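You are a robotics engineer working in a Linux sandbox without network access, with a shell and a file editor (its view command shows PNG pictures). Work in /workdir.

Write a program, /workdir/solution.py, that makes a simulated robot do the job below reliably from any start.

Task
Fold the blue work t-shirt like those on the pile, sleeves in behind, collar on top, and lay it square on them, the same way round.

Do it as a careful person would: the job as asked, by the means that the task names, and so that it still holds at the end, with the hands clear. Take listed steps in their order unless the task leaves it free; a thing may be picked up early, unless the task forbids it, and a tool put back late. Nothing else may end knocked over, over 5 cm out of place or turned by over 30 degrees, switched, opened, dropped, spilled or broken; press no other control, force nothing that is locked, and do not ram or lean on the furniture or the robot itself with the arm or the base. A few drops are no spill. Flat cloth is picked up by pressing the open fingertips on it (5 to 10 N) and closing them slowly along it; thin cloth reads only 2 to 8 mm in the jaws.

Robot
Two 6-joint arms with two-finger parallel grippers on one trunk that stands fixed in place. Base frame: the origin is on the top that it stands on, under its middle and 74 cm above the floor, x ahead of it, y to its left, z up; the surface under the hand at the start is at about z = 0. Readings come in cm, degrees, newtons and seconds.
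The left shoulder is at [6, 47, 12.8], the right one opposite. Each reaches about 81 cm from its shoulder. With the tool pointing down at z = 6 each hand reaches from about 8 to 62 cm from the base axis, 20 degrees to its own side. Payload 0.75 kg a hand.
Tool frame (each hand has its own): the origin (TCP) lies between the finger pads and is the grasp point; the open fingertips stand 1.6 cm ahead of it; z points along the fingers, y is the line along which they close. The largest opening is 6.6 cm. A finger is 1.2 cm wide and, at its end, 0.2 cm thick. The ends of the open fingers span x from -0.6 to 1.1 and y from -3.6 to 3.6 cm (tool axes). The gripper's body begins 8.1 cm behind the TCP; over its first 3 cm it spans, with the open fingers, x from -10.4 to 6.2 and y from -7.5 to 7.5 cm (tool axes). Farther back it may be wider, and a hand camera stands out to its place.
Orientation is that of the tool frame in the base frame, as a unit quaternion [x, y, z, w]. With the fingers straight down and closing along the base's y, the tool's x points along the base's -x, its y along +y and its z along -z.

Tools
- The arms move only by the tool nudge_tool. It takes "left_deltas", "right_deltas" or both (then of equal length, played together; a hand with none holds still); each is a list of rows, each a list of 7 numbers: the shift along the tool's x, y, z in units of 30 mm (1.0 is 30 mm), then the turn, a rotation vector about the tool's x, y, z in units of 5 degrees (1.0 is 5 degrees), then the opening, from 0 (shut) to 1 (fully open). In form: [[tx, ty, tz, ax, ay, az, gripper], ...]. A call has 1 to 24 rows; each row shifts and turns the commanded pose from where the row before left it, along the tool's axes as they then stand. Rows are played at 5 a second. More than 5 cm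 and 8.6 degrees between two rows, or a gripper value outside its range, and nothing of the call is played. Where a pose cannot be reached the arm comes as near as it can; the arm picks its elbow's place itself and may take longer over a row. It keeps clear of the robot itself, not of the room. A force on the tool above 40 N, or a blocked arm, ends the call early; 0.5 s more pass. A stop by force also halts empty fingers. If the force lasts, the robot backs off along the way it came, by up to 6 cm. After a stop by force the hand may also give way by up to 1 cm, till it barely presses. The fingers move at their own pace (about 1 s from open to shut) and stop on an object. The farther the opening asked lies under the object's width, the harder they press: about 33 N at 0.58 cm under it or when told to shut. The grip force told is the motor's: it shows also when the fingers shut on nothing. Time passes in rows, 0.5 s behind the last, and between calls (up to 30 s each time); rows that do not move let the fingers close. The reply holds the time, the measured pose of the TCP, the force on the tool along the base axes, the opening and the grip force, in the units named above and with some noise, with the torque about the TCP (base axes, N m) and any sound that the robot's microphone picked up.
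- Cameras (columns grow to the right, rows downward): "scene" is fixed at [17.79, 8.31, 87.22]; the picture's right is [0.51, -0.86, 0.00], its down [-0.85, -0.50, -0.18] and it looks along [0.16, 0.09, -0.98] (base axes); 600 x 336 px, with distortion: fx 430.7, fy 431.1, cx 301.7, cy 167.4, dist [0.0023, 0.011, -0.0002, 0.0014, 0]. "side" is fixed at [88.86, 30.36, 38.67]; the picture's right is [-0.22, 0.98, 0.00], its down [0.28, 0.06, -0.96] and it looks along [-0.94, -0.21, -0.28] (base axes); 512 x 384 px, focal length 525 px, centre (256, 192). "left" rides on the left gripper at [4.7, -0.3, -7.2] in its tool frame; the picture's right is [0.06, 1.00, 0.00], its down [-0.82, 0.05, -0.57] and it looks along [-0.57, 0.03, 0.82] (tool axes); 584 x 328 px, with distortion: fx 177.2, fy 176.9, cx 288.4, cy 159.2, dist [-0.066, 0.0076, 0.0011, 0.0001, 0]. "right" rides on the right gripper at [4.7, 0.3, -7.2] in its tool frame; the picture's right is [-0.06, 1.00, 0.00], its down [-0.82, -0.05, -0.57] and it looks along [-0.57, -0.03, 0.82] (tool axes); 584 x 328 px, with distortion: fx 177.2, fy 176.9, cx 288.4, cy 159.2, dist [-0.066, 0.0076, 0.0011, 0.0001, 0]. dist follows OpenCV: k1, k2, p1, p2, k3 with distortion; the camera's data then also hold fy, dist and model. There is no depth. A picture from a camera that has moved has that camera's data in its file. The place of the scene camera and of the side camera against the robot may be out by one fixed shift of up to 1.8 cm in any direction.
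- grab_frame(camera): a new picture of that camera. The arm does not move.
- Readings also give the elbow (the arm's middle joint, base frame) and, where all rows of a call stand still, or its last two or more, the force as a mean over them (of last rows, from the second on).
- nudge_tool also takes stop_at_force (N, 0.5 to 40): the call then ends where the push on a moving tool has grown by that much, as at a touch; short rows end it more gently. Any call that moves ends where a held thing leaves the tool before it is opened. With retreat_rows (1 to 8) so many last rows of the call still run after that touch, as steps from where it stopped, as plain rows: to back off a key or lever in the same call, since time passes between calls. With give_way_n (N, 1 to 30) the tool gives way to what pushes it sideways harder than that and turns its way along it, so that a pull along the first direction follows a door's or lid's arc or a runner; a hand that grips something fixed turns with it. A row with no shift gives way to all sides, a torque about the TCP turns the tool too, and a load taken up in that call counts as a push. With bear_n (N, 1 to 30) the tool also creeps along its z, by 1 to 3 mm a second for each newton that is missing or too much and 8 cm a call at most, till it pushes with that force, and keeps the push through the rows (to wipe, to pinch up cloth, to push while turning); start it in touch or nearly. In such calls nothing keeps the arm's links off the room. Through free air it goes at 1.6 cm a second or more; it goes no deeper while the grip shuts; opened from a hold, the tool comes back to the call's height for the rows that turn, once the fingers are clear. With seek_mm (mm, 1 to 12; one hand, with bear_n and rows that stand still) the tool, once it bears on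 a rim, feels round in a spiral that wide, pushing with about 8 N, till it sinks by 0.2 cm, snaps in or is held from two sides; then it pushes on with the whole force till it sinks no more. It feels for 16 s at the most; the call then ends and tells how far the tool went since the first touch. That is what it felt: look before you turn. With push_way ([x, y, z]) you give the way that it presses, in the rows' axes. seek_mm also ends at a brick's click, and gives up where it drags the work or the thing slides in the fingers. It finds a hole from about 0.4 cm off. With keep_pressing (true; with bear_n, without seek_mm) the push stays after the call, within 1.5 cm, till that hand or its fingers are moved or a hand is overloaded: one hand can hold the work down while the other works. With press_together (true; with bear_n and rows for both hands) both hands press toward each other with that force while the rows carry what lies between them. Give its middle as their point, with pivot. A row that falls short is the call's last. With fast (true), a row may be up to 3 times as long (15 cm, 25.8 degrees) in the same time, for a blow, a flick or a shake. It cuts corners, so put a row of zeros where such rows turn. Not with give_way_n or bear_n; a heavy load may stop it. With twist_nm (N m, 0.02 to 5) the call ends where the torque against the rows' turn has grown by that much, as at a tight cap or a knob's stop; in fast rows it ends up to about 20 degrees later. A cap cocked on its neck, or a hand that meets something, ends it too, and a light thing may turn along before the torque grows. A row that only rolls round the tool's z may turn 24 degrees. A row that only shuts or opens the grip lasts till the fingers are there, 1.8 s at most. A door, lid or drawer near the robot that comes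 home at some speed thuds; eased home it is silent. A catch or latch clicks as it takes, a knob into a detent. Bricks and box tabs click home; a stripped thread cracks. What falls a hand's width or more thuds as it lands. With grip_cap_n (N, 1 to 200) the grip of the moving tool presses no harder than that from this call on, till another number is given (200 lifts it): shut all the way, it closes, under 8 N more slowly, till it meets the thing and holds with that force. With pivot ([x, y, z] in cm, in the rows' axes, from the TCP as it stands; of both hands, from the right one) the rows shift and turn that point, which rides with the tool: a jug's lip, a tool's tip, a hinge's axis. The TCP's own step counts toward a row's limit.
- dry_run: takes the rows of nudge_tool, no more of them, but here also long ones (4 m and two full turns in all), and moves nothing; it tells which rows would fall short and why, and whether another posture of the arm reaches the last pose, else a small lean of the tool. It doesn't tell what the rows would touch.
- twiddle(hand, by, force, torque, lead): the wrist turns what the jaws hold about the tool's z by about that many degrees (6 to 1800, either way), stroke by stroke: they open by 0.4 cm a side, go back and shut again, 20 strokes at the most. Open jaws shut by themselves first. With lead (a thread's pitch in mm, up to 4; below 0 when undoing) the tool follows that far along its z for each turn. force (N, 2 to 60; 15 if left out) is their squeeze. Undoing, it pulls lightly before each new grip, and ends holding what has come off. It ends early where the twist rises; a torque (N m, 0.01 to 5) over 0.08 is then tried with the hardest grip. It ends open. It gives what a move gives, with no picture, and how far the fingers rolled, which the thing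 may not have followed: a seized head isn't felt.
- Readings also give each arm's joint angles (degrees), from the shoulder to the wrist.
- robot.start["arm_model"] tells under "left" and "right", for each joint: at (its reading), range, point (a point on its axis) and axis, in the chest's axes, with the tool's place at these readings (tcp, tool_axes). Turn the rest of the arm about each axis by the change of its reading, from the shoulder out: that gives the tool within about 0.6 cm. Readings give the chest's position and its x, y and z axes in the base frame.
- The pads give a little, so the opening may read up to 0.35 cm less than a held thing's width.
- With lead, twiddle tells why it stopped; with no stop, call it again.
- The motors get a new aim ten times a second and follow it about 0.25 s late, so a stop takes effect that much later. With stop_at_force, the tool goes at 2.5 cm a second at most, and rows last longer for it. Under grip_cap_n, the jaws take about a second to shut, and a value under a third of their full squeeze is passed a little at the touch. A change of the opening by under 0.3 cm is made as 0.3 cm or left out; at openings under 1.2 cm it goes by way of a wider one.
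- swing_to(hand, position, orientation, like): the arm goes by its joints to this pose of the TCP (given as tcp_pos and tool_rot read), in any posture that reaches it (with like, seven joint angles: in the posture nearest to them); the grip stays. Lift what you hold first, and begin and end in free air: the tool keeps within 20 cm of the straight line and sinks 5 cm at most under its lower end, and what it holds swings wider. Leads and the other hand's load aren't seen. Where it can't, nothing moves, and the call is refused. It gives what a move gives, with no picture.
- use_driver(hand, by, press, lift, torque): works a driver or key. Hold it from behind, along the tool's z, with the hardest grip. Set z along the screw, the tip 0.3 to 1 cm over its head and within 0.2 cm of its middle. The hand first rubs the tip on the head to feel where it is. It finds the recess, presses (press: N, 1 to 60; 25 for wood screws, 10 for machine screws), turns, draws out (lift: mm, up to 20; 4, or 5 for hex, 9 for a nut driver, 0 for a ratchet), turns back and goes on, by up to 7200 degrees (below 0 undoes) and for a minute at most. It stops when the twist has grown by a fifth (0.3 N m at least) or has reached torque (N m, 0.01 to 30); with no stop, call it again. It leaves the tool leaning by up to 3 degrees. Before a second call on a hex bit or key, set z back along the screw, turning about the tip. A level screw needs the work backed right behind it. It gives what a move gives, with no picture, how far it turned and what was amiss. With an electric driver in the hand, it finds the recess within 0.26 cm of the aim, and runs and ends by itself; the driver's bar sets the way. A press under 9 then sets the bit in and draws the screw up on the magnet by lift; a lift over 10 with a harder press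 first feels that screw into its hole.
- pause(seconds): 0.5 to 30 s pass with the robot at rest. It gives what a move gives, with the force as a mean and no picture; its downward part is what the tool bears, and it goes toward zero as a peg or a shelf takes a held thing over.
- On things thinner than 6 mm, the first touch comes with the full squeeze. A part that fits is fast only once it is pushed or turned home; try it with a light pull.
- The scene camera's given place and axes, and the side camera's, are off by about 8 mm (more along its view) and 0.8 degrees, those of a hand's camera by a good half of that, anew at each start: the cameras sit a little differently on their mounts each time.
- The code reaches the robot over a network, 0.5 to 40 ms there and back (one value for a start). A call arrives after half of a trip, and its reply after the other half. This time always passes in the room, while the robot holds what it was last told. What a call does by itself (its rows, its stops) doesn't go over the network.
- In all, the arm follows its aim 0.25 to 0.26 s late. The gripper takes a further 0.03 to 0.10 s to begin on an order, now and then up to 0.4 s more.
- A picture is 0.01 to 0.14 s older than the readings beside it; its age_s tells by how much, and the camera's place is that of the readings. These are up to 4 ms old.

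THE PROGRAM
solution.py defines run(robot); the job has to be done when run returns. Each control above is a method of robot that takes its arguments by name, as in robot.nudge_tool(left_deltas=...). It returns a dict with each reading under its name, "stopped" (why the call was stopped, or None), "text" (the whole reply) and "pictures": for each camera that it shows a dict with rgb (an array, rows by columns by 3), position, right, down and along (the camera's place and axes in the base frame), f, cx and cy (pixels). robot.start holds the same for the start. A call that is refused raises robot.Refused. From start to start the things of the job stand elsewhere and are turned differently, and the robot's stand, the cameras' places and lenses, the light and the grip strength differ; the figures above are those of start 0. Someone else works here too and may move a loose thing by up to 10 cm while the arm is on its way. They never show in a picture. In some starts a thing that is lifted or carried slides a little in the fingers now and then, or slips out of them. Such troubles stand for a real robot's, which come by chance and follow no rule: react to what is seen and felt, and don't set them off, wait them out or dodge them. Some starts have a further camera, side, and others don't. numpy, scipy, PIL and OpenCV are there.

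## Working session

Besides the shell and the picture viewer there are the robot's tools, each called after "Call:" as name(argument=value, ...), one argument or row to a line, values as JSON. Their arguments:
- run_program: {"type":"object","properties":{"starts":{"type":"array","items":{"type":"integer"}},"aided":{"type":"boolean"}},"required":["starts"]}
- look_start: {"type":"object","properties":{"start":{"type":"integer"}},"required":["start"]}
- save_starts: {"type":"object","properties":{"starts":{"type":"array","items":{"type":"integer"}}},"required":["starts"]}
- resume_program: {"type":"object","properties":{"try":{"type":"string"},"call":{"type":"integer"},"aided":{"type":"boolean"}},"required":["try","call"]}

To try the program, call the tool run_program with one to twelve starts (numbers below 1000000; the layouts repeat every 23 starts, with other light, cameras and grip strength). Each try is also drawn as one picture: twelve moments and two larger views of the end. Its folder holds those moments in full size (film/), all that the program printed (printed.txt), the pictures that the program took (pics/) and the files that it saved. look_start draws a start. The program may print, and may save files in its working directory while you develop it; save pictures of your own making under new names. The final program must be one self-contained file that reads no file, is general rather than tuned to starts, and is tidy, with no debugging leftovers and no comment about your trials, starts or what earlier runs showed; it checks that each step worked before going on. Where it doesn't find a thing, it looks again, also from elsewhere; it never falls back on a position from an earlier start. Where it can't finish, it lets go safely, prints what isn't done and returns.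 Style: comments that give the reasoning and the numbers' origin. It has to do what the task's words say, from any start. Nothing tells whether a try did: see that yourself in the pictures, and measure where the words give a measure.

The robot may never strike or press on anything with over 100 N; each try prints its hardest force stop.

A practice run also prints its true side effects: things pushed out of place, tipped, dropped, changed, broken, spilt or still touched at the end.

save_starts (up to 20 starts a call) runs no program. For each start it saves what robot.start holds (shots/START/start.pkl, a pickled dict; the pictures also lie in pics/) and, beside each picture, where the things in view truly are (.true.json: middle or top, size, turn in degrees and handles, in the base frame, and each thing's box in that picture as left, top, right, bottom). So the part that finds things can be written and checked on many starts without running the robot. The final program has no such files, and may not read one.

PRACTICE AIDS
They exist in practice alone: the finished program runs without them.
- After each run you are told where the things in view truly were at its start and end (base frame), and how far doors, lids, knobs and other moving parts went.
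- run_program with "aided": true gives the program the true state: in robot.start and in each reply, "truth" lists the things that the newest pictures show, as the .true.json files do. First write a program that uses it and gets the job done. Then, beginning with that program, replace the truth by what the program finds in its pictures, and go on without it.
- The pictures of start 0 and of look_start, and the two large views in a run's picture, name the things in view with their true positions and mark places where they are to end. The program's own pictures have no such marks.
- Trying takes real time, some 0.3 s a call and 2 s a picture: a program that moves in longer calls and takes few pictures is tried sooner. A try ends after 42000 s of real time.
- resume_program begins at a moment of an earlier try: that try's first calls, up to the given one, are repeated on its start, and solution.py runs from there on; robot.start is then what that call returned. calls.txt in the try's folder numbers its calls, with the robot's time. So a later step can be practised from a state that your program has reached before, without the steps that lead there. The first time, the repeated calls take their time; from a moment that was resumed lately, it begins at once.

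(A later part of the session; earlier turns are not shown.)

```bash
cd /workdir; ls; ls src tools; wc -l src/*.py; cat src/arms.py
```

```text
old
out
pics
runs
shots
solution.py
src
start0
tools
src:
__pycache__
arms.py
dbg.py
job.py
motion.py
shove.py
sight.py
vision.py
xb.py
xlib.py
xp.py

tools:
ed.py
ev.py
geo.py
heaps.py
lay.py
lg.py
lk.py
lobes.py
mock.py
mock2.py
mock3.py
ov.py
ov2.py
ov3.py
pst.py
rp.py
sh.py
sm.py
t_pile.py
t_reg.py
t_tip.py
tsh.py
vs.py
vw.py
  164 src/arms.py
   42 src/dbg.py
  448 src/job.py
  128 src/motion.py
   61 src/shove.py
  163 src/sight.py
  146 src/vision.py
  107 src/xb.py
   98 src/xlib.py
   35 src/xp.py
 1392 total
from sight import *
import time  # DBG
from dbg import *  # DBG

P, N = 'P', 'N'
BOTH = (P, N)
SIGN = {P: 1, N: -1}
SHOULDER = {h: np.array([6., 47. * SIGN[h], 12.8]) for h in BOTH}
UPPER, FORE, HAND = 30.58, 30.0, 19.97
DOWN = Rot.from_quat([0, 1, 0, 0])
OUT = 'outward'
MIRROR = np.array([1, -1, 1, -1, 1, 1, -1])
TILTS = np.arange(-30., 135., .5)

class Stopped(Exception):
    """A step has not gone as planned."""

def azimuth(hand, p):
    return angle(np.asarray(p[:2]) - SHOULDER[hand][:2])

def radius(hand, p):
    return np.linalg.norm(np.asarray(p)[..., :2] - SHOULDER[hand][:2], axis=-1)

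def leant(lean):
    """The turn that swings fingers from straight down toward lean (degrees along x and y)."""
    return Rot.from_rotvec(np.asarray(lean, float) @ [[0, -1, 0], [1, 0, 0]], degrees=True)

def posture(hand, q, ease):
    """The orientation of pose q, tilted outward as far as the reach needs; None if nothing reaches."""
    out = heading(azimuth(hand, q))
    turns = leant(TILTS[:, None] * out) * (leant(q[5:]) * Rot.from_euler('z', q[3], degrees=True) * DOWN)
    fingers = turns.apply([0, 0, 1])
    wrist = q[:3] - HAND * fingers - SHOULDER[hand]
    r, d = np.linalg.norm(wrist[:, :2], axis=1), np.linalg.norm(wrist, axis=1)
    c = np.clip(d, 5, UPPER + FORE - 1e-6)
    upper = np.arctan2(r, wrist[:, 2]) - np.arccos((UPPER**2 + c * c - FORE**2) / (2 * UPPER * c))
    fore = upper + np.pi - np.arccos((UPPER**2 + FORE**2 - c * c) / (2 * UPPER * FORE))
    ahead = (unit(wrist[:, :2]) * fingers[:, :2]).sum(1)
    under = ahead * np.cos(fore) - fingers[:, 2] * np.sin(fore)
    bend = np.degrees(np.arccos(np.clip(ahead * np.sin(fore) + fingers[:, 2] * np.cos(fore), -1, 1)))
    ok = (d < 59.6) & (under > .2) & (bend < 120) & (np.degrees(upper) < 79) & (wrist[:, :2] @ out > 5)
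    if not ok.any():
        return None
    cost = np.abs(TILTS) + 3 * np.maximum(d - ease, 0)**2 + .05 * np.maximum(35 - bend, 0)**2
    return turns[int(np.argmin(np.where(ok, cost, np.inf)))]

def can_pinch(hand, p):
    return 16 < radius(hand, p[:2]) < 69.5 and np.linalg.norm(p[:2]) > 11

def stance(hand, p, along, wish=0.):
    """Twist and pitch that put both fingertips level on p and close them as nearly along `along` as the reach allows."""
    a = azimuth(hand, p)
    for off in wrap(along - a - 90, 180) * np.linspace(1, 0, 10):
        for pitch in np.arange(wish, 33 if off else 60):
            fingers = leant(pitch * heading(a + off)).apply([0, 0, -1])
            if np.linalg.norm(p - HAND * fingers - SHOULDER[hand]) < 58.6:
                return a + off, pitch
    raise Stopped('a spot is out of reach')

class Arms:
    """pose = x, y, z, twist, grip, lean along x, lean along y, in the mirrored frame"""
    def __init__(s, robot):
        s.robot, s.side, s.last = robot, 1, robot.start
        s.name = {P: 'left', N: 'right'}
        s.pose, s.rot = {}, {}
        for h in BOTH:
            s.sync(h)
    def swap(s):
        s.side = -s.side
        s.name, s.rot = ({P: d[N], N: d[P]} for d in (s.name, s.rot))
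        s.pose = {P: s.pose[N] * MIRROR, N: s.pose[P] * MIRROR}
    def mirror(s, p):
        return np.array(p, float) * [1, s.side, 1]
    def mirror_turn(s, turn):
        return Rot.from_quat(turn.as_quat() * [s.side, 1, s.side, 1])
    def at(s, h):
        return s.mirror(s.last[s.name[h] + '_tcp_pos'])
    def opening(s, h):
        return s.last[s.name[h] + '_opening']
    def holds(s, h):
        return s.pose[h][4] == 0 and s.opening(h) > .08
    def sync(s, h):
        s.rot[h] = Rot.from_quat(s.last[s.name[h] + '_tool_rot'])
        x, y, z, w = (s.mirror_turn(s.rot[h]) * DOWN.inv()).as_quat()
        a = azimuth(h, s.at(h))
        twist = a + wrap(2 * np.degrees(np.arctan2(z, w)) - a)
        s.pose[h] = np.r_[s.at(h), twist, min(1., s.opening(h) / 6.6) if s.opening(h) > 1.6 else 0., 0., 0.]
    def reachable(s, h, q, ease):
        q = q.copy()
        q[3] = np.clip(q[3], azimuth(h, q) - 160, azimuth(h, q) + 160)
        for _ in range(120):
            turn = posture(h, q, ease)
            if turn is not None:
                return q, s.mirror_turn(turn)
            d = q[:3] - SHOULDER[h]
            q[:3] += -.3 * unit(d) if np.linalg.norm(d) > 62 else .3 * unit(d * [1, 1, 0])
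        raise Stopped('a pose is out of reach')
    def go(s, *ways, step=9., ease=56.):
        hands = [h for h in BOTH if any(h in w for w in ways)]
        cur = {h: s.pose[h].copy() for h in hands}
        rows, poses, fast = {h: [] for h in hands}, [], False
        pos, rot = {h: s.pose[h][:3].copy() for h in hands}, {h: s.rot[h] for h in hands}
        for w in ways:
            goal = {h: cur[h].copy() for h in hands}
            for h in hands:
                for i, v in enumerate(w.get(h, ())):
                    if v is not None:
                        goal[h][i] = azimuth(h, goal[h]) if v is OUT else v
            n = w.get('rows') or int(np.ceil(max(1, *[np.linalg.norm(goal[h][:3] - cur[h][:3]) / w.get('step', step) for h in hands])))
            for k in range(1, n + 1):
                aim = {h: s.reachable(h, cur[h] + (goal[h] - cur[h]) * k / n, ease) for h in hands}
                if k == n: [log('   clipped', h, rr(goal[h][:3]), rr(aim[h][0][:3])) for h in hands if np.linalg.norm(aim[h][0][:3] - goal[h][:3]) > .5]  # DBG
                turn = {h: (rot[h].inv() * aim[h][1]).as_rotvec() for h in hands}
                parts = int(np.ceil(max(1, *[max(np.degrees(np.linalg.norm(turn[h])) / 22, np.linalg.norm(aim[h][0][:3] - pos[h]) / 14) for h in hands])))
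                shift = {h: (aim[h][0][:3] - pos[h]) / parts for h in hands}
                for _ in range(parts):
                    for h in hands:
                        rv = turn[h] / parts
                        rows[h].append([float(v) for v in (*rot[h].inv().apply(s.mirror(shift[h])) / 3, *np.degrees(rv) / 5, np.clip(aim[h][0][4], 0, 1))])
                        fast |= bool(np.linalg.norm(shift[h]) > 4.95 or np.degrees(np.linalg.norm(rv)) > 8.5)
                        pos[h], rot[h] = pos[h] + shift[h], rot[h] * Rot.from_rotvec(rv)
                    poses.append({h: (np.r_[pos[h], aim[h][0][3:]], rot[h]) for h in hands})
            cur = goal
        for i in range(0, len(poses), 24):
            try:
                s.last = s.robot.nudge_tool(**{s.name[h] + '_deltas': rows[h][i:i + 24] for h in hands}, fast=fast)
            except s.robot.Refused as refusal:
                raise Stopped(str(refusal))
            for h, (q, turn) in poses[min(i + 24, len(poses)) - 1].items():
                s.pose[h], s.rot[h] = q, turn
            log_move(s, hands, len(poses))  # DBG
            if s.last['stopped'] or 'out of reach' in s.last['text']:
                for h in hands:
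                    s.sync(h)
                raise Stopped(s.last['stopped'] or 'a row fell short')
    def pinch(s, spots, gap=.9, z=0., above=10., wish=0., least=.08):
        """spots: hand -> (x, y, closing direction)"""
        for deeper in (0, .2, .35):
            def at(share, up=0.):
                way = {}
                for h, (x, y, along) in spots.items():
                    twist, pitch = stance(h, np.array([x, y, z + 1]), along, wish)
                    press = min(.8, radius(h, [x, y]) / 50) + deeper
                    way[h] = [x, y, z + up + heading(pitch) @ [1.8, .7] - press, twist, gap * share, *pitch * heading(twist)]
                return way
            def shut(*shares):
                return [{**at(share), 'rows': 1} for share in shares]
            try:
                s.go(at(1, 2.5 if deeper else above), at(1, 2.5), {**at(1), 'rows': 2}, *shut(*np.linspace(1, 0, 2 + round(5 * gap)), 0, 0), ease=58.8)
            except Stopped as why:
                if 'left the tool' not in str(why):
                    raise
                s.go(*shut(0, 0, 0), ease=58.8)
            spots = {h: place for h, place in spots.items() if s.opening(h) <= (least if deeper < .3 else .08)}
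            if not spots:
                return
            s.release(spots, up=2)
        raise Stopped('the pinch is empty')
    def release(s, hands, gap=.45, up=12):
        """Open, and draw back along the fingers."""
        fingers = {h: leant(s.pose[h][5:]).apply([0, 0, -1]) for h in hands}
        def back(by, rise=0.):
            return {h: [*(s.pose[h][:3] - by * fingers[h] + [0, 0, rise]), None, gap] for h in hands}
        s.go({**back(.1), 'rows': 1}, {**back(.5), 'rows': 3}, back(min(up, 4)), *[back(4, up - 4)][:up > 4], step=4.5, ease=58.8)
```

```bash
cd /workdir; cat src/sight.py
```

```text
from vision import *

class Outline:
    """A closed pattern outline as points 1 cm apart with outward normals. Axes: across the shirt, and toward its collar."""
    def __init__(s, half):
        half = np.array(half, float) * [1, -1]
        s.corners = np.r_[half, half[::-1] * [-1, 1]]
        points, normals = [], []
        for a, b in zip(s.corners, np.roll(s.corners, -1, 0)):
            n = int(round(np.linalg.norm(b - a)))
            points += [a + (b - a) * (k + .5) / n for k in range(n)]
            normals += [unit(b - a)[::-1] * [-1, 1]] * n
        s.points, s.normals = np.array(points), np.array(normals)
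        s.u, s.v = s.points[:, 0], -s.points[:, 1]

TOP = [(0, 1.8), (4, 1.4), (7.3, 0), (8.8, 1.6)]
LENGTH, HALF_BODY, HALF_FOLDED, FOLDED_LENGTH = 65., 23.5, 14., 35.4
SHIRT = Outline(TOP + [(20.3, 6), (36.5, 17), (28, 28.5), (23.7, 25.5), (HALF_BODY, LENGTH)])
PILE = Outline(np.array(TOP + [(HALF_FOLDED, 4.2), (13.2, FOLDED_LENGTH)]) - [0, FOLDED_LENGTH / 2])
PILE_TOP = 5.9

def turned(p, deg):
    c, s = heading(deg)
    return np.asarray(p, float) @ np.array([[c, s], [-s, c]])
def placed(pose, p):
    return turned(p, pose[2]) + pose[:2]
def local(pose, p):
    return turned(np.asarray(p, float) - pose[:2], -pose[2])
def spot(pose, u, v):
    return placed(pose, [u, -v])
def wrap(deg, turn=360):
    return (deg + turn / 2) % turn - turn / 2
def mirrored(pose):
    return np.array([pose[0], -pose[1], wrap(180 - pose[2])])
def signed_distance(mask):
    inside, outside = (cv2.distanceTransform(m.astype(np.uint8), cv2.DIST_L2, 5) for m in (mask, ~mask))
    return cv2.GaussianBlur(np.where(mask, .5 - inside, outside - .5) / PX, (0, 0), 1.)
def filled(polygon):
    mask = np.zeros(GRID.shape[:2], np.uint8)
    cv2.fillPoly(mask, [np.round(cell(polygon)[:, ::-1] * 16).astype(np.int32)], 1, shift=4)
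    return mask > 0
PILE_DISTANCE = signed_distance(filled(PILE.corners + [25, 0]))
def from_pile(pose, p):
    q = cell(local(pose, p) + [25, 0])
    return ndimage.map_coordinates(PILE_DISTANCE, np.moveaxis(q, -1, 0), order=1, mode='nearest')

class Plan:
    """The cloth at one height, seen from above and merged from all views."""
    def __init__(s, views, table, z=.4, pile=None, hanging=False):
        s.views = views
        vote, weight, free = (np.zeros(GRID.shape[:2], np.float32) for _ in range(3))
        s.rgb, colour_weight = np.zeros((*GRID.shape[:2], 3), np.float32), vote + 1e-6
        for v in views:
            says = cv2.GaussianBlur(np.float32([0, -1, 1, -1])[v.label], (0, 0), .7)
            says = v.read(says, GRID, z)
            if pile is not None:
                rim = placed(pile, PILE.corners * 1.1)
                shadow = np.r_[rim, v.pos[:2] + (rim - v.pos[:2]) * v.pos[2] / (v.pos[2] - PILE_TOP - 1)]
                says[filled(cv2.convexHull(shadow.astype(np.float32))[:, 0])] = 0
            sharp = (v.focal[0] * v.pos[2] / (((GRID - v.pos[:2])**2).sum(-1) + v.pos[2]**2))**3
            vote, weight, free = vote + says * sharp, weight + np.abs(says) * sharp, np.minimum(free, says)
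            s.rgb += v.read(v.rgb, GRID, z) * (np.abs(says) * sharp)[..., None]
            colour_weight += np.abs(says) * sharp
        s.rgb /= colour_weight[..., None]
        far, near, left, right = np.nan_to_num(table, nan=99) - .7
        x, y = GRID[..., 0], GRID[..., 1]
        top = (x < min(far, 70)) & (x > -min(near, 12)) & (y < left) & (y > -right) & (np.hypot(x, y) > 5)
        s.known = top & (weight > .3)
        cloth = s.known & (vote > 0)
        if hanging:
            cloth &= free > -.5
        cloth = ndimage.binary_fill_holes(cv2.morphologyEx(cloth.astype(np.uint8), cv2.MORPH_OPEN, np.ones((3, 3), np.uint8)))
        parts, count = ndimage.label(cloth)
        sizes = np.bincount(parts.ravel(), minlength=2)[1:] / PX**2
        s.cloth = np.isin(parts, 1 + np.flatnonzero(sizes > max(15, .15 * sizes.max())))
        s.known |= s.cloth
        s.area = s.cloth.sum() / PX**2
        s.evidence = np.where(s.cloth, 1., np.where(s.known, -1., 0.)).astype(np.float32)
        nearest = ndimage.distance_transform_edt(~s.known, return_distances=False, return_indices=True)
        s.distance = signed_distance(s.cloth[tuple(nearest)]).clip(-99, 99)
        s.slope = np.gradient(cv2.GaussianBlur(s.distance, (0, 0), 2.), 1 / PX)
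        s.trusted = cv2.erode(s.known.astype(np.uint8), np.ones((3, 3), np.uint8))

    def search(s, points, normals, turns, anchor=None, solid=None):
        """Pose at which cloth lies just inside the given outline points and none just outside."""
        step, reach = int(PX), int(np.linalg.norm(points, axis=1).max()) + 5
        coarse = cv2.GaussianBlur(s.evidence, (0, 0), 2.)[::step, ::step]
        best = -np.inf, None
        for turn in turns:
            kernel = np.zeros((2 * reach + 1,) * 2, np.float32)
            for offset in (-3, -1.2, 1.2, 3):
                np.add.at(kernel, tuple(np.round(turned(points + offset * normals, turn) + reach).astype(int).T), -np.sign(offset) / 4 / len(points))
            if solid is not None:
                np.add.at(kernel, tuple(np.round(turned(solid, turn) + reach).astype(int).T), 1 / len(solid))
            score = cv2.filter2D(coarse, -1, kernel, borderType=cv2.BORDER_CONSTANT)
            if anchor is not None:
                point, at, slack = anchor
                score -= .1 * (np.linalg.norm(GRID[::step, ::step] + turned(point, turn) - at, axis=-1) / slack)**2
            i = np.unravel_index(score.argmax(), score.shape)
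            if score[i] > best[0]:
                best = score[i], np.r_[GRID[::step, ::step][i], turn]
        return best[1]

    def fit(s, points, normals, pose, weights=1.):
        """Refine a pose; also gives the share of the points in view that lie within 1 cm of the cloth's edge."""
        pose, middle = np.array(pose, float), np.average(points, 0, np.ones(len(points)) * weights)
        for gate in (3, 3, 2, 2, 1.5, 1, 1, .7, .7, .7):
            p, n, pivot = placed(pose, points), turned(normals, pose[2]), placed(pose, middle)
            miss, seen = sample(s.distance, p, 1), sample(s.trusted, p) * weights
            facing = (np.stack([sample(g, p, 1) for g in s.slope], -1) * n).sum(1) > .6
            w = seen * facing / (1 + (miss / gate)**2)**2
            arm = p - pivot
            J = np.c_[n, np.radians(arm[:, 0] * n[:, 1] - arm[:, 1] * n[:, 0])]
            move = np.linalg.solve(J.T @ (J * w[:, None]) + np.diag([.5, .5, .02]), -J.T @ (w * miss))
            pose[2] += move[2]
            pose[:2] = pivot + move[:2] - turned(middle, pose[2])
        return pose, float((seen * facing * (np.abs(miss) < 1)).sum() / max(seen.sum(), .6 * np.sum(np.ones(len(points)) * weights)))

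    def fit_near(s, outline, pose, u, v, radius):
        return s.fit(outline.points, outline.normals, pose, np.exp(-(np.hypot(outline.u - u, outline.v - v) / radius)**4))

    def fit_part(s, part, pose):
        return s.fit(SHIRT.points[part], SHIRT.normals[part], pose)

    def rim(s, start, direction):
        """Where the cloth ends, going from start in this direction (degrees): the median of three rays 1 cm apart."""
        steps = np.arange(0, 60, .1)
        rays = start + np.arange(-1, 2)[:, None, None] * heading(direction + 90) + steps[:, None] * heading(direction)
        outside = sample(s.distance, rays, 1) >= 0
        outside[:, -1] = True
        return start + np.median(steps[outside.argmax(1)]) * heading(direction)

    def ink(s, within):
        """Places of the white and of the yellow lettering."""
        red, blue = s.rgb[..., 0], s.rgb[..., 2]
        inked = within & (red > 1.6 * np.median(red[within]))
        yellow = inked & (red > 1.15 * blue)
        return GRID[inked & (blue > 1.25 * np.median(blue[within]))], GRID[yellow]

def find_pile(views, table, guess=None, top=PILE_TOP):
    plan = Plan(views, table, top)
    solid = np.mgrid[-12:12.1:2, -14:16.1:2].reshape(2, -1).T * [1, -1]
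    if guess is None:
        pose = plan.search(PILE.points, PILE.normals, range(0, 360, 6), solid=solid)
        white, yellow = plan.ink(plan.cloth & (from_pile(pose, GRID) < -4))
        if len(white) and len(yellow) and local(pose, white.mean(0))[1] < local(pose, yellow.mean(0))[1]:
            pose[2] += 180
    else:
        pose = plan.search(PILE.points, PILE.normals, guess[2] + np.arange(-24, 25, 6), (np.zeros(2), guess[:2], 10), solid)
    for gate in (4, 2, 1.2):
        rims, weights = [], []
        for v in views:
            rays, _, _, beyond = v.edges[TABLE]
            p = np.stack([v.ground(rays, z) for z in np.linspace(.6, top - .4, 4)])
            ok = (np.abs(from_pile(pose, p).min(0)) < gate) & (beyond == CLOTH)
            rims.append(p[:, ok])
            weights.append(np.full(ok.sum(), v.focal[0] / np.linalg.norm(v.pos - [*pose[:2], 0]) / 5))
        rims, weights = np.concatenate(rims, 1), np.concatenate(weights)
        if len(weights) < 40:
            return None, 0.
        pose = least_squares(lambda q: from_pile(q, rims).min(0) * weights, pose, loss='cauchy', f_scale=.4, diff_step=1e-3, x_scale=[1, 1, 4]).x
    pose[2] = wrap(pose[2])
    return pose, float(sample(plan.evidence, placed(pose, solid)).mean())
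```

```bash
cd /workdir; cat src/vision.py; cat src/dbg.py; cat src/shove.py
```

```text
import cv2, numpy as np
from scipy.optimize import least_squares
from scipy.spatial.transform import Rotation as Rot
from scipy import ndimage

UNSEEN, TABLE, CLOTH, BEYOND = 0, 1, 2, 3
PLATES = np.array([[6., 47.], [6., -47.]])
PLATE_HALF = 10.2
PX = 4.
MAP_X, MAP_Y = (-26., 82.), (-100., 100.)
GRID = np.stack(np.meshgrid(np.arange(*MAP_X, 1 / PX), np.arange(*MAP_Y, 1 / PX), indexing='ij'), -1)

def unit(v):
    v = np.asarray(v, float)
    return v / np.maximum(np.linalg.norm(v, axis=-1, keepdims=True), 1e-9)
def heading(deg):
    return np.stack([np.cos(np.radians(deg)), np.sin(np.radians(deg))], -1)
def angle(v):
    return float(np.degrees(np.arctan2(v[1], v[0])))
def cell(p):
    return (np.asarray(p, float)[..., :2] - [MAP_X[0], MAP_Y[0]]) * PX
def sample(image, p, order=0):
    return ndimage.map_coordinates(image, np.moveaxis(cell(p), -1, 0), order=order, mode='constant')

class View:
    def __init__(s, picture, side):
        s.flip = np.array([1., side, 1.])
        s.pos = np.array(picture['position'], float) * s.flip
        s.axes = np.array([picture[k] for k in ('right', 'down', 'along')], float) * s.flip
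        s.focal = np.array([picture['f'], picture.get('fy', picture['f'])])
        s.centre = np.array([picture['cx'], picture['cy']])
        s.dist = np.array(picture.get('dist', np.zeros(5)), float)
        rgb = cv2.GaussianBlur(np.asarray(picture['rgb'], np.float32), (0, 0), .7) + 3
        patch = s.read(rgb, GRID[cell([5, 0]).astype(int)[0]:cell([48, 0]).astype(int)[0]:4, 220:580:4], 0).reshape(-1, 3)
        patch = patch[patch.min(1) > 0]
        light = patch.sum(1)
        white = np.median(patch[light >= .8 * np.percentile(light, 95)], 0)
        s.rgb = rgb / white
        smooth = cv2.GaussianBlur(s.rgb, (0, 0), .8)
        blue, green = np.log(smooth[..., 2] / smooth[..., 0]), np.log(smooth[..., 1] / smooth[..., 0])
        light = s.rgb.mean(2)
        s.label = np.full(light.shape, UNSEEN, np.uint8)
        s.label[(blue < -.17) & (light > .15)] = BEYOND
        s.label[blue > .22] = CLOTH
        s.label[(blue > .22) & (green > .5)] = BEYOND
        s.label[(light > .64) & (np.abs(blue) < .17)] = TABLE
        s.edges = {k: s.outline(k) for k in (TABLE, CLOTH)}
    def mirror(s):
        s.pos, s.axes = s.pos * [1, -1, 1], s.axes * [1, -1, 1]
    def pixel(s, p, z):
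        q = (np.concatenate([p[..., :2], np.full_like(p[..., :1], z)], -1) - s.pos) @ s.axes.T
        xy = q[..., :2] / np.maximum(q[..., 2:], 1e-3)
        r = (xy * xy).sum(-1, keepdims=True)
        px = xy * (1 + s.dist[0] * r + s.dist[1] * r * r) * s.focal + s.centre
        return np.where(r < 6, px, -99).astype(np.float32)
    def read(s, image, p, z, how=cv2.INTER_LINEAR):
        return cv2.remap(image, s.pixel(p, z), None, how)
    def rays(s, px):
        K = np.array([[s.focal[0], 0, s.centre[0]], [0, s.focal[1], s.centre[1]], [0, 0, 1]])
        xy = cv2.undistortPoints(px.reshape(-1, 1, 2).astype(float), K, s.dist).reshape(-1, 2)
        return np.c_[xy, np.ones(len(xy))]
    def outline(s, kind):
        """Border of one kind: ray of each point, ray of a neighbour along the border and outside it, and what lies outside"""
        soft = cv2.GaussianBlur((s.label == kind).astype(np.float32), (0, 0), 1.2)
        gx, gy = cv2.Sobel(soft, cv2.CV_32F, 1, 0, scale=1 / 8), cv2.Sobel(soft, cv2.CV_32F, 0, 1, scale=1 / 8)
        inside = (soft > .5).astype(np.uint8)
        rim = inside > cv2.erode(inside, np.ones((3, 3), np.uint8))
        rim[:4], rim[-4:], rim[:, :4], rim[:, -4:] = 0, 0, 0, 0
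        v, u = np.nonzero(rim & (np.hypot(gx, gy) > .15))
        if not len(v): v, u = np.array([5]), np.array([5])
        g = np.c_[gx[v, u], gy[v, u]]
        out = -unit(g)
        px = np.c_[u, v] + out * ((soft[v, u] - .5) / np.maximum(np.linalg.norm(g, axis=1), .1))[:, None]
        beyond = ndimage.map_coordinates(s.label, (px + 3.5 * out).T[::-1], order=0, mode='nearest')
        return s.rays(px), s.rays(px + out[:, ::-1] * [1, -1]), s.rays(px + out), beyond
    def ground(s, rays, z, nudge=np.zeros(6)):
        d = rays @ s.axes @ Rot.from_rotvec(np.radians(nudge[:3])).as_matrix().T
        o = s.pos + nudge[3:]
        return o[:2] + d[:, :2] * ((o[2] - z) / np.maximum(-d[:, 2], .05))[:, None]
    def border(s, kind, z, nudge=np.zeros(6)):
        rays, along, out, beyond = s.edges[kind]
        p = s.ground(rays, z, nudge)
        t = unit(s.ground(along, z, nudge) - p)
        n = t[:, ::-1] * [1, -1]
        return p, n * np.sign(((s.ground(out, z, nudge) - p) * n).sum(1))[:, None], beyond
    def settle(s, nudge):
        s.axes, s.pos = s.axes @ Rot.from_rotvec(np.radians(nudge[:3])).as_matrix().T, s.pos + nudge[3:]

SIDES = np.array([[1., 0], [-1, 0], [0, 1], [0, -1]])
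SIDE_FROM = (44., 0., 40., 40.)
OCTAGON = heading(np.array([-135., -90, -45, 0, 45, 90, 135]))

def mode(values, width):
    v = np.sort(values)
    count = np.searchsorted(v, v + width) - np.arange(len(v))
    i = count.argmax()
    return float(np.median(v[i:i + count[i]])), int(count[i])

def register(views, spreads, table=None):
    """Correct the views' poses by the base plates and the table's edges."""
    fixed = table is not None
    table = np.array(table, float) if fixed else np.full(4, np.nan)
    x = np.zeros((len(views), 6))
    for gate in (6., 4., 2.5, 1.2, .7):
        found, seen = [], [[] for _ in SIDES]
        for i, v in enumerate(views):
            p, n, beyond = v.border(TABLE, .2, x[i])
            close = np.linalg.norm(p - v.pos[:2], axis=1) < 1.7 * v.pos[2]
            for centre in PLATES:
                for normal in OCTAGON:
                    d = p - centre
                    ok = close & (beyond == UNSEEN) & (n @ normal < -.95) & (np.abs(d @ [normal[1], -normal[0]]) < 3.2 + gate) & (np.abs(d @ normal - PLATE_HALF) < gate)
                    if ok.sum() >= 4:
                        middle, count = mode(d[ok] @ normal, 1.)
                        ok &= np.abs(d @ normal - middle) < .6
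                        found.append((i, v.edges[TABLE][0][ok], normal, centre @ normal + PLATE_HALF, None, min(1, count / 15)))
            for k, normal in enumerate(SIDES):
                ok = close & (beyond == BEYOND) & (n @ normal > .96) & (p @ normal > SIDE_FROM[k])
                if fixed:
                    ok &= np.abs(p @ normal - table[k]) < 2 * gate
                if ok.sum() >= 25:
                    middle, count = mode(p[ok] @ normal, gate)
                    ok &= np.abs(p @ normal - middle) < gate
                    if count >= 25:
                        found.append((i, v.edges[TABLE][0][ok], normal, None, k, 1.5))
                        seen[k].append(middle)
        if not fixed:
            table = np.array([np.median(m) if m else np.nan for m in seen])
        found = [(i, rays[::max(1, len(rays) // 25)], *rest) for i, rays, *rest in found]
        def residuals(z):
            nudges, sides = z[:-4].reshape(-1, 6), z[-4:]
            r = [((views[i].ground(rays, .2, nudges[i]) @ normal) - (at if k is None else sides[k])) * weight / .15 / np.sqrt(len(rays))
                 for i, rays, normal, at, k, weight in found]
            return np.concatenate(r + [(nudges / spreads).ravel(), (sides - np.nan_to_num(table)) * (20 if fixed else .01)])
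        z = least_squares(residuals, np.r_[x.ravel(), np.nan_to_num(table)], loss='soft_l1', max_nfev=8).x
        x = z[:-4].reshape(-1, 6)
        if not fixed:
            table = np.where(np.isnan(table), np.nan, z[-4:])
    for v, nudge in zip(views, x):
        v.settle(nudge)
    for i, v in enumerate(views):
        v.nudge = x[i]
        v.marks = (sum(f[0] == i and f[4] is None for f in found), sum(f[0] == i and f[4] is not None for f in found))
    return table
SCENE_SPREAD = np.array([.7, .7, .7, 1.2, 1.2, 1.6])
HAND_SPREAD = np.array([3., 3., 3., .6, .6, .6])
import time, os, pickle, numpy as np, cv2
import sight as S
LOG=open('log.txt','a',buffering=1); T0=time.time()
try: ST=int(os.getcwd().split('start')[-1].split('_')[0])
except ValueError: ST=0
LOOKS=[]
def log(*a): LOG.write(' '.join(map(str,a))+'\n')
def rr(v,n=1): return np.round(np.array(v,float),n).tolist()
def log_move(s,hands,n):
    L=s.last
    log(f"t={L['time']} w={time.time()-T0:.0f} n={n}", *[f"{h}{rr(s.pose[h][[0,1,2,3]])} t{np.degrees(np.arccos(np.clip(-s.rot[h].apply([0,0,1])[2],-1,1))):.0f} e{rr(s.at(h)-s.pose[h][:3])} F{rr(s.mirror(L[s.name[h]+'_contact_force']),0)} o{s.opening(h)}" for h in hands])
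    ex=[l for l in L['text'].split('\n') if l.strip() and (not l.startswith(('left','right','time','chest','stops so')) or 'reach' in l)]
    if ex: log('    >>',ex)
def remember(job,replies):
    tr={}
    for r in replies:
        for t in r.get('truth',[]):
            if t['name'].startswith('blue'): tr['tee']=t
            elif t['name'].startswith('folded') and t['centre'][2]>4: tr['pile']=t
    LOOKS.append(dict(cams=[list(r['pictures'])[0] for r in replies],side=job.arms.side,truth=tr,table=job.table,pile=job.pile,pose={h:q.copy() for h,q in job.arms.pose.items()},tag=None))
    pickle.dump(LOOKS,open('looks.pkl','wb'))
    if 'tee' in tr: t=tr['tee']; log('  # truth',{k:t[k] for k in ('centre','own_corners','neck','lies_open','top_z') if k in t},tr.get('pile',{}).get('centre'),tr.get('pile',{}).get('yaw'))
def draw(plan,lines=(),dots=(),truth=None,side=1):
    im=np.clip(plan.rgb*300,0,255).astype(np.uint8)[:,:,::-1].copy(); im=cv2.resize(im,None,fx=2,fy=2,interpolation=cv2.INTER_CUBIC)
    C=lambda p:(S.cell(np.array(p,float))[...,::-1]*2+.5).round().astype(np.int32)
    for x in range(0,70,10):
        for y in range(-80,81,10): cv2.circle(im,tuple(C([x,y]).tolist()),3 if x*y==0 else 1,(90,90,90),-1)
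    for l,c in zip(lines,[(0,0,255),(0,200,0),(0,160,255),(255,0,255)]*3): cv2.polylines(im,[C(l)],False,c,1,cv2.LINE_AA)
    for d in dots: cv2.circle(im,tuple(C(d).tolist()),4,(0,255,255),-1)
    if truth and 'tee' in truth:
        for k in truth['tee']['own_corners']+[truth['tee']['neck']]: cv2.circle(im,tuple(C([k[0],k[1]*side]).tolist()),3,(255,0,255),-1)
    return im[::-1,::-1]
def note(tag,plan,lines=(),dots=(),**kw):
    L=LOOKS[-1]; L['tag']=tag; pickle.dump(LOOKS,open('looks.pkl','wb'))
    log('  #',len(LOOKS)-1,tag,{k:rr(v,2) for k,v in kw.items()},'area',round(plan.area),'dots',rr(dots))
    cv2.imwrite(f'v{len(LOOKS)-1:02d}_{tag}.jpg',draw(plan,lines,dots,L['truth'],L['side']))
def snap(job,tag,cams=('scene','side')):
    rs=[]
    for c in cams:
        try: rs.append(job.robot.grab_frame(camera=c))
        except job.robot.Refused: pass
    remember(job,rs); LOOKS[-1]['tag']=tag; pickle.dump(LOOKS,open('looks.pkl','wb')); log('  #',len(LOOKS)-1,tag)
from arms import *

FACES = np.array([14.2, 18.4, 14.2, 17.2])
SHOVES = np.array([(face, offset, skew, length) for face, most in enumerate((13, 9, 13, 2)) for offset in (-13, -9, -5, -2, 0, 2, 5, 9, 13) if abs(offset) <= most
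                   for skew in (-18, -9, 0, 9, 18) for length in range(2, 43, 2)], float)

def shoved(pose, shove, share=1.):
    """The pile's pose after this share of a shove, the point that is touched, and the inward direction there."""
    face, offset, skew, length = np.moveaxis(shove, -1, 0)
    depth = FACES[face.astype(int)]
    turn = np.degrees(-(depth * np.sin(np.radians(skew)) + offset * np.cos(np.radians(skew))) / 165 * length * share)
    inward = pose[..., 2] + 90 * face
    middle = pose[..., :2] + (length * share * np.sinc(turn / 360))[..., None] * heading(inward + skew + turn / 2)
    touch = middle - depth[..., None] * heading(inward + turn) + offset[..., None] * heading(inward + turn + 90)
    return np.concatenate([middle, (pose[..., 2] + turn)[..., None]], -1), touch, inward + turn

def misfit(pose, goal):
    return np.linalg.norm(pose[..., :2] - goal[:2], axis=-1) + .2 * np.abs(wrap(pose[..., 2] - goal[2]))

def clearance(pose, discs):
    d = discs[:, :2] - pose[..., None, :2]
    over = [np.abs((d * heading(pose[..., None, 2] + turn)).sum(-1)) - half for turn, half in ((0, 14.5), (90, 19))]
    return np.hypot(*np.maximum(over, 0)) + np.minimum(np.maximum(*over), 0) - discs[:, 2]

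def plan_shove(start, goal, table, cloth, lean):
    """The first of the best one to three shoves toward goal, and the hand for it."""
    discs = np.r_[[[0, 0, 7.5], [6, 47, 12.5], [6, -47, 12.5]], np.c_[cloth, np.ones(len(cloth))]]
    discs[:, 2] += np.minimum(clearance(start, discs) - .3, 0)
    keep_off = np.r_[11, 19, 19, np.full(len(cloth), 4.5)]
    limit = np.maximum(np.nan_to_num(table, nan=99) - 9, SIDES @ start[:2] + .5)
    def hands_for(pose, shove):
        able = np.ones((2, len(pose)), bool)
        for share in (0, .2, .4, .6, .8, 1):
            now, touch, inward = shoved(pose, shove, share)
            hand = touch - (4.5 if share in (0, 1) else 1) * heading(inward)
            body, wrist = (hand - back * np.sin(np.radians(lean)) * heading(inward) for back in (12, HAND))
            able &= (clearance(now, discs) > 0).all(1) & (now[:, :2] @ SIDES.T < limit).all(1)
            able &= (np.linalg.norm(hand[:, None] - discs[:, :2], axis=-1) > keep_off).all(1)
            able &= (np.linalg.norm(body[:, None] - discs[:3, :2], axis=-1) > keep_off[:3]).all(1)
            able &= [(radius(h, wrist) < 62) & ((hand[:, 0] > 12) | (hand[:, 1] * SIGN[h] > 0)) for h in BOTH]
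        return able
    poses, spent, firsts, best = start[None], np.zeros(1), None, (misfit(start, goal), None)
    for _ in range(3):
        ends = shoved(poses[:, None], SHOVES)[0]
        costs = spent[:, None] + 1 + .02 * SHOVES[:, 3]
        order = np.argsort((costs + misfit(ends, goal)).ravel())[:9000]
        i, k = np.unravel_index(order, costs.shape)
        able = hands_for(poses[i], SHOVES[k])
        ok = np.flatnonzero(able.any(0))
        ok = ok[np.sort(np.unique(np.round(ends[i[ok], k[ok]] / [3, 3, 12]), axis=0, return_index=True)[1])][:250]
        if not len(ok):
            break
        firsts = [(SHOVES[k[j]], able[:, j]) if firsts is None else firsts[i[j]] for j in ok]
        poses, spent = ends[i[ok], k[ok]], costs[i[ok], k[ok]]
        if spent[0] + misfit(poses[0], goal) < best[0]:
            best = spent[0] + misfit(poses[0], goal), firsts[0]
    if best[1] is None:
        return None, None
    shove, able = best[1]
    touch = shoved(start, shove, .5)[1]
    return shove, min((h for h, ok in zip(BOTH, able) if ok), key=lambda h: radius(h, touch))
```

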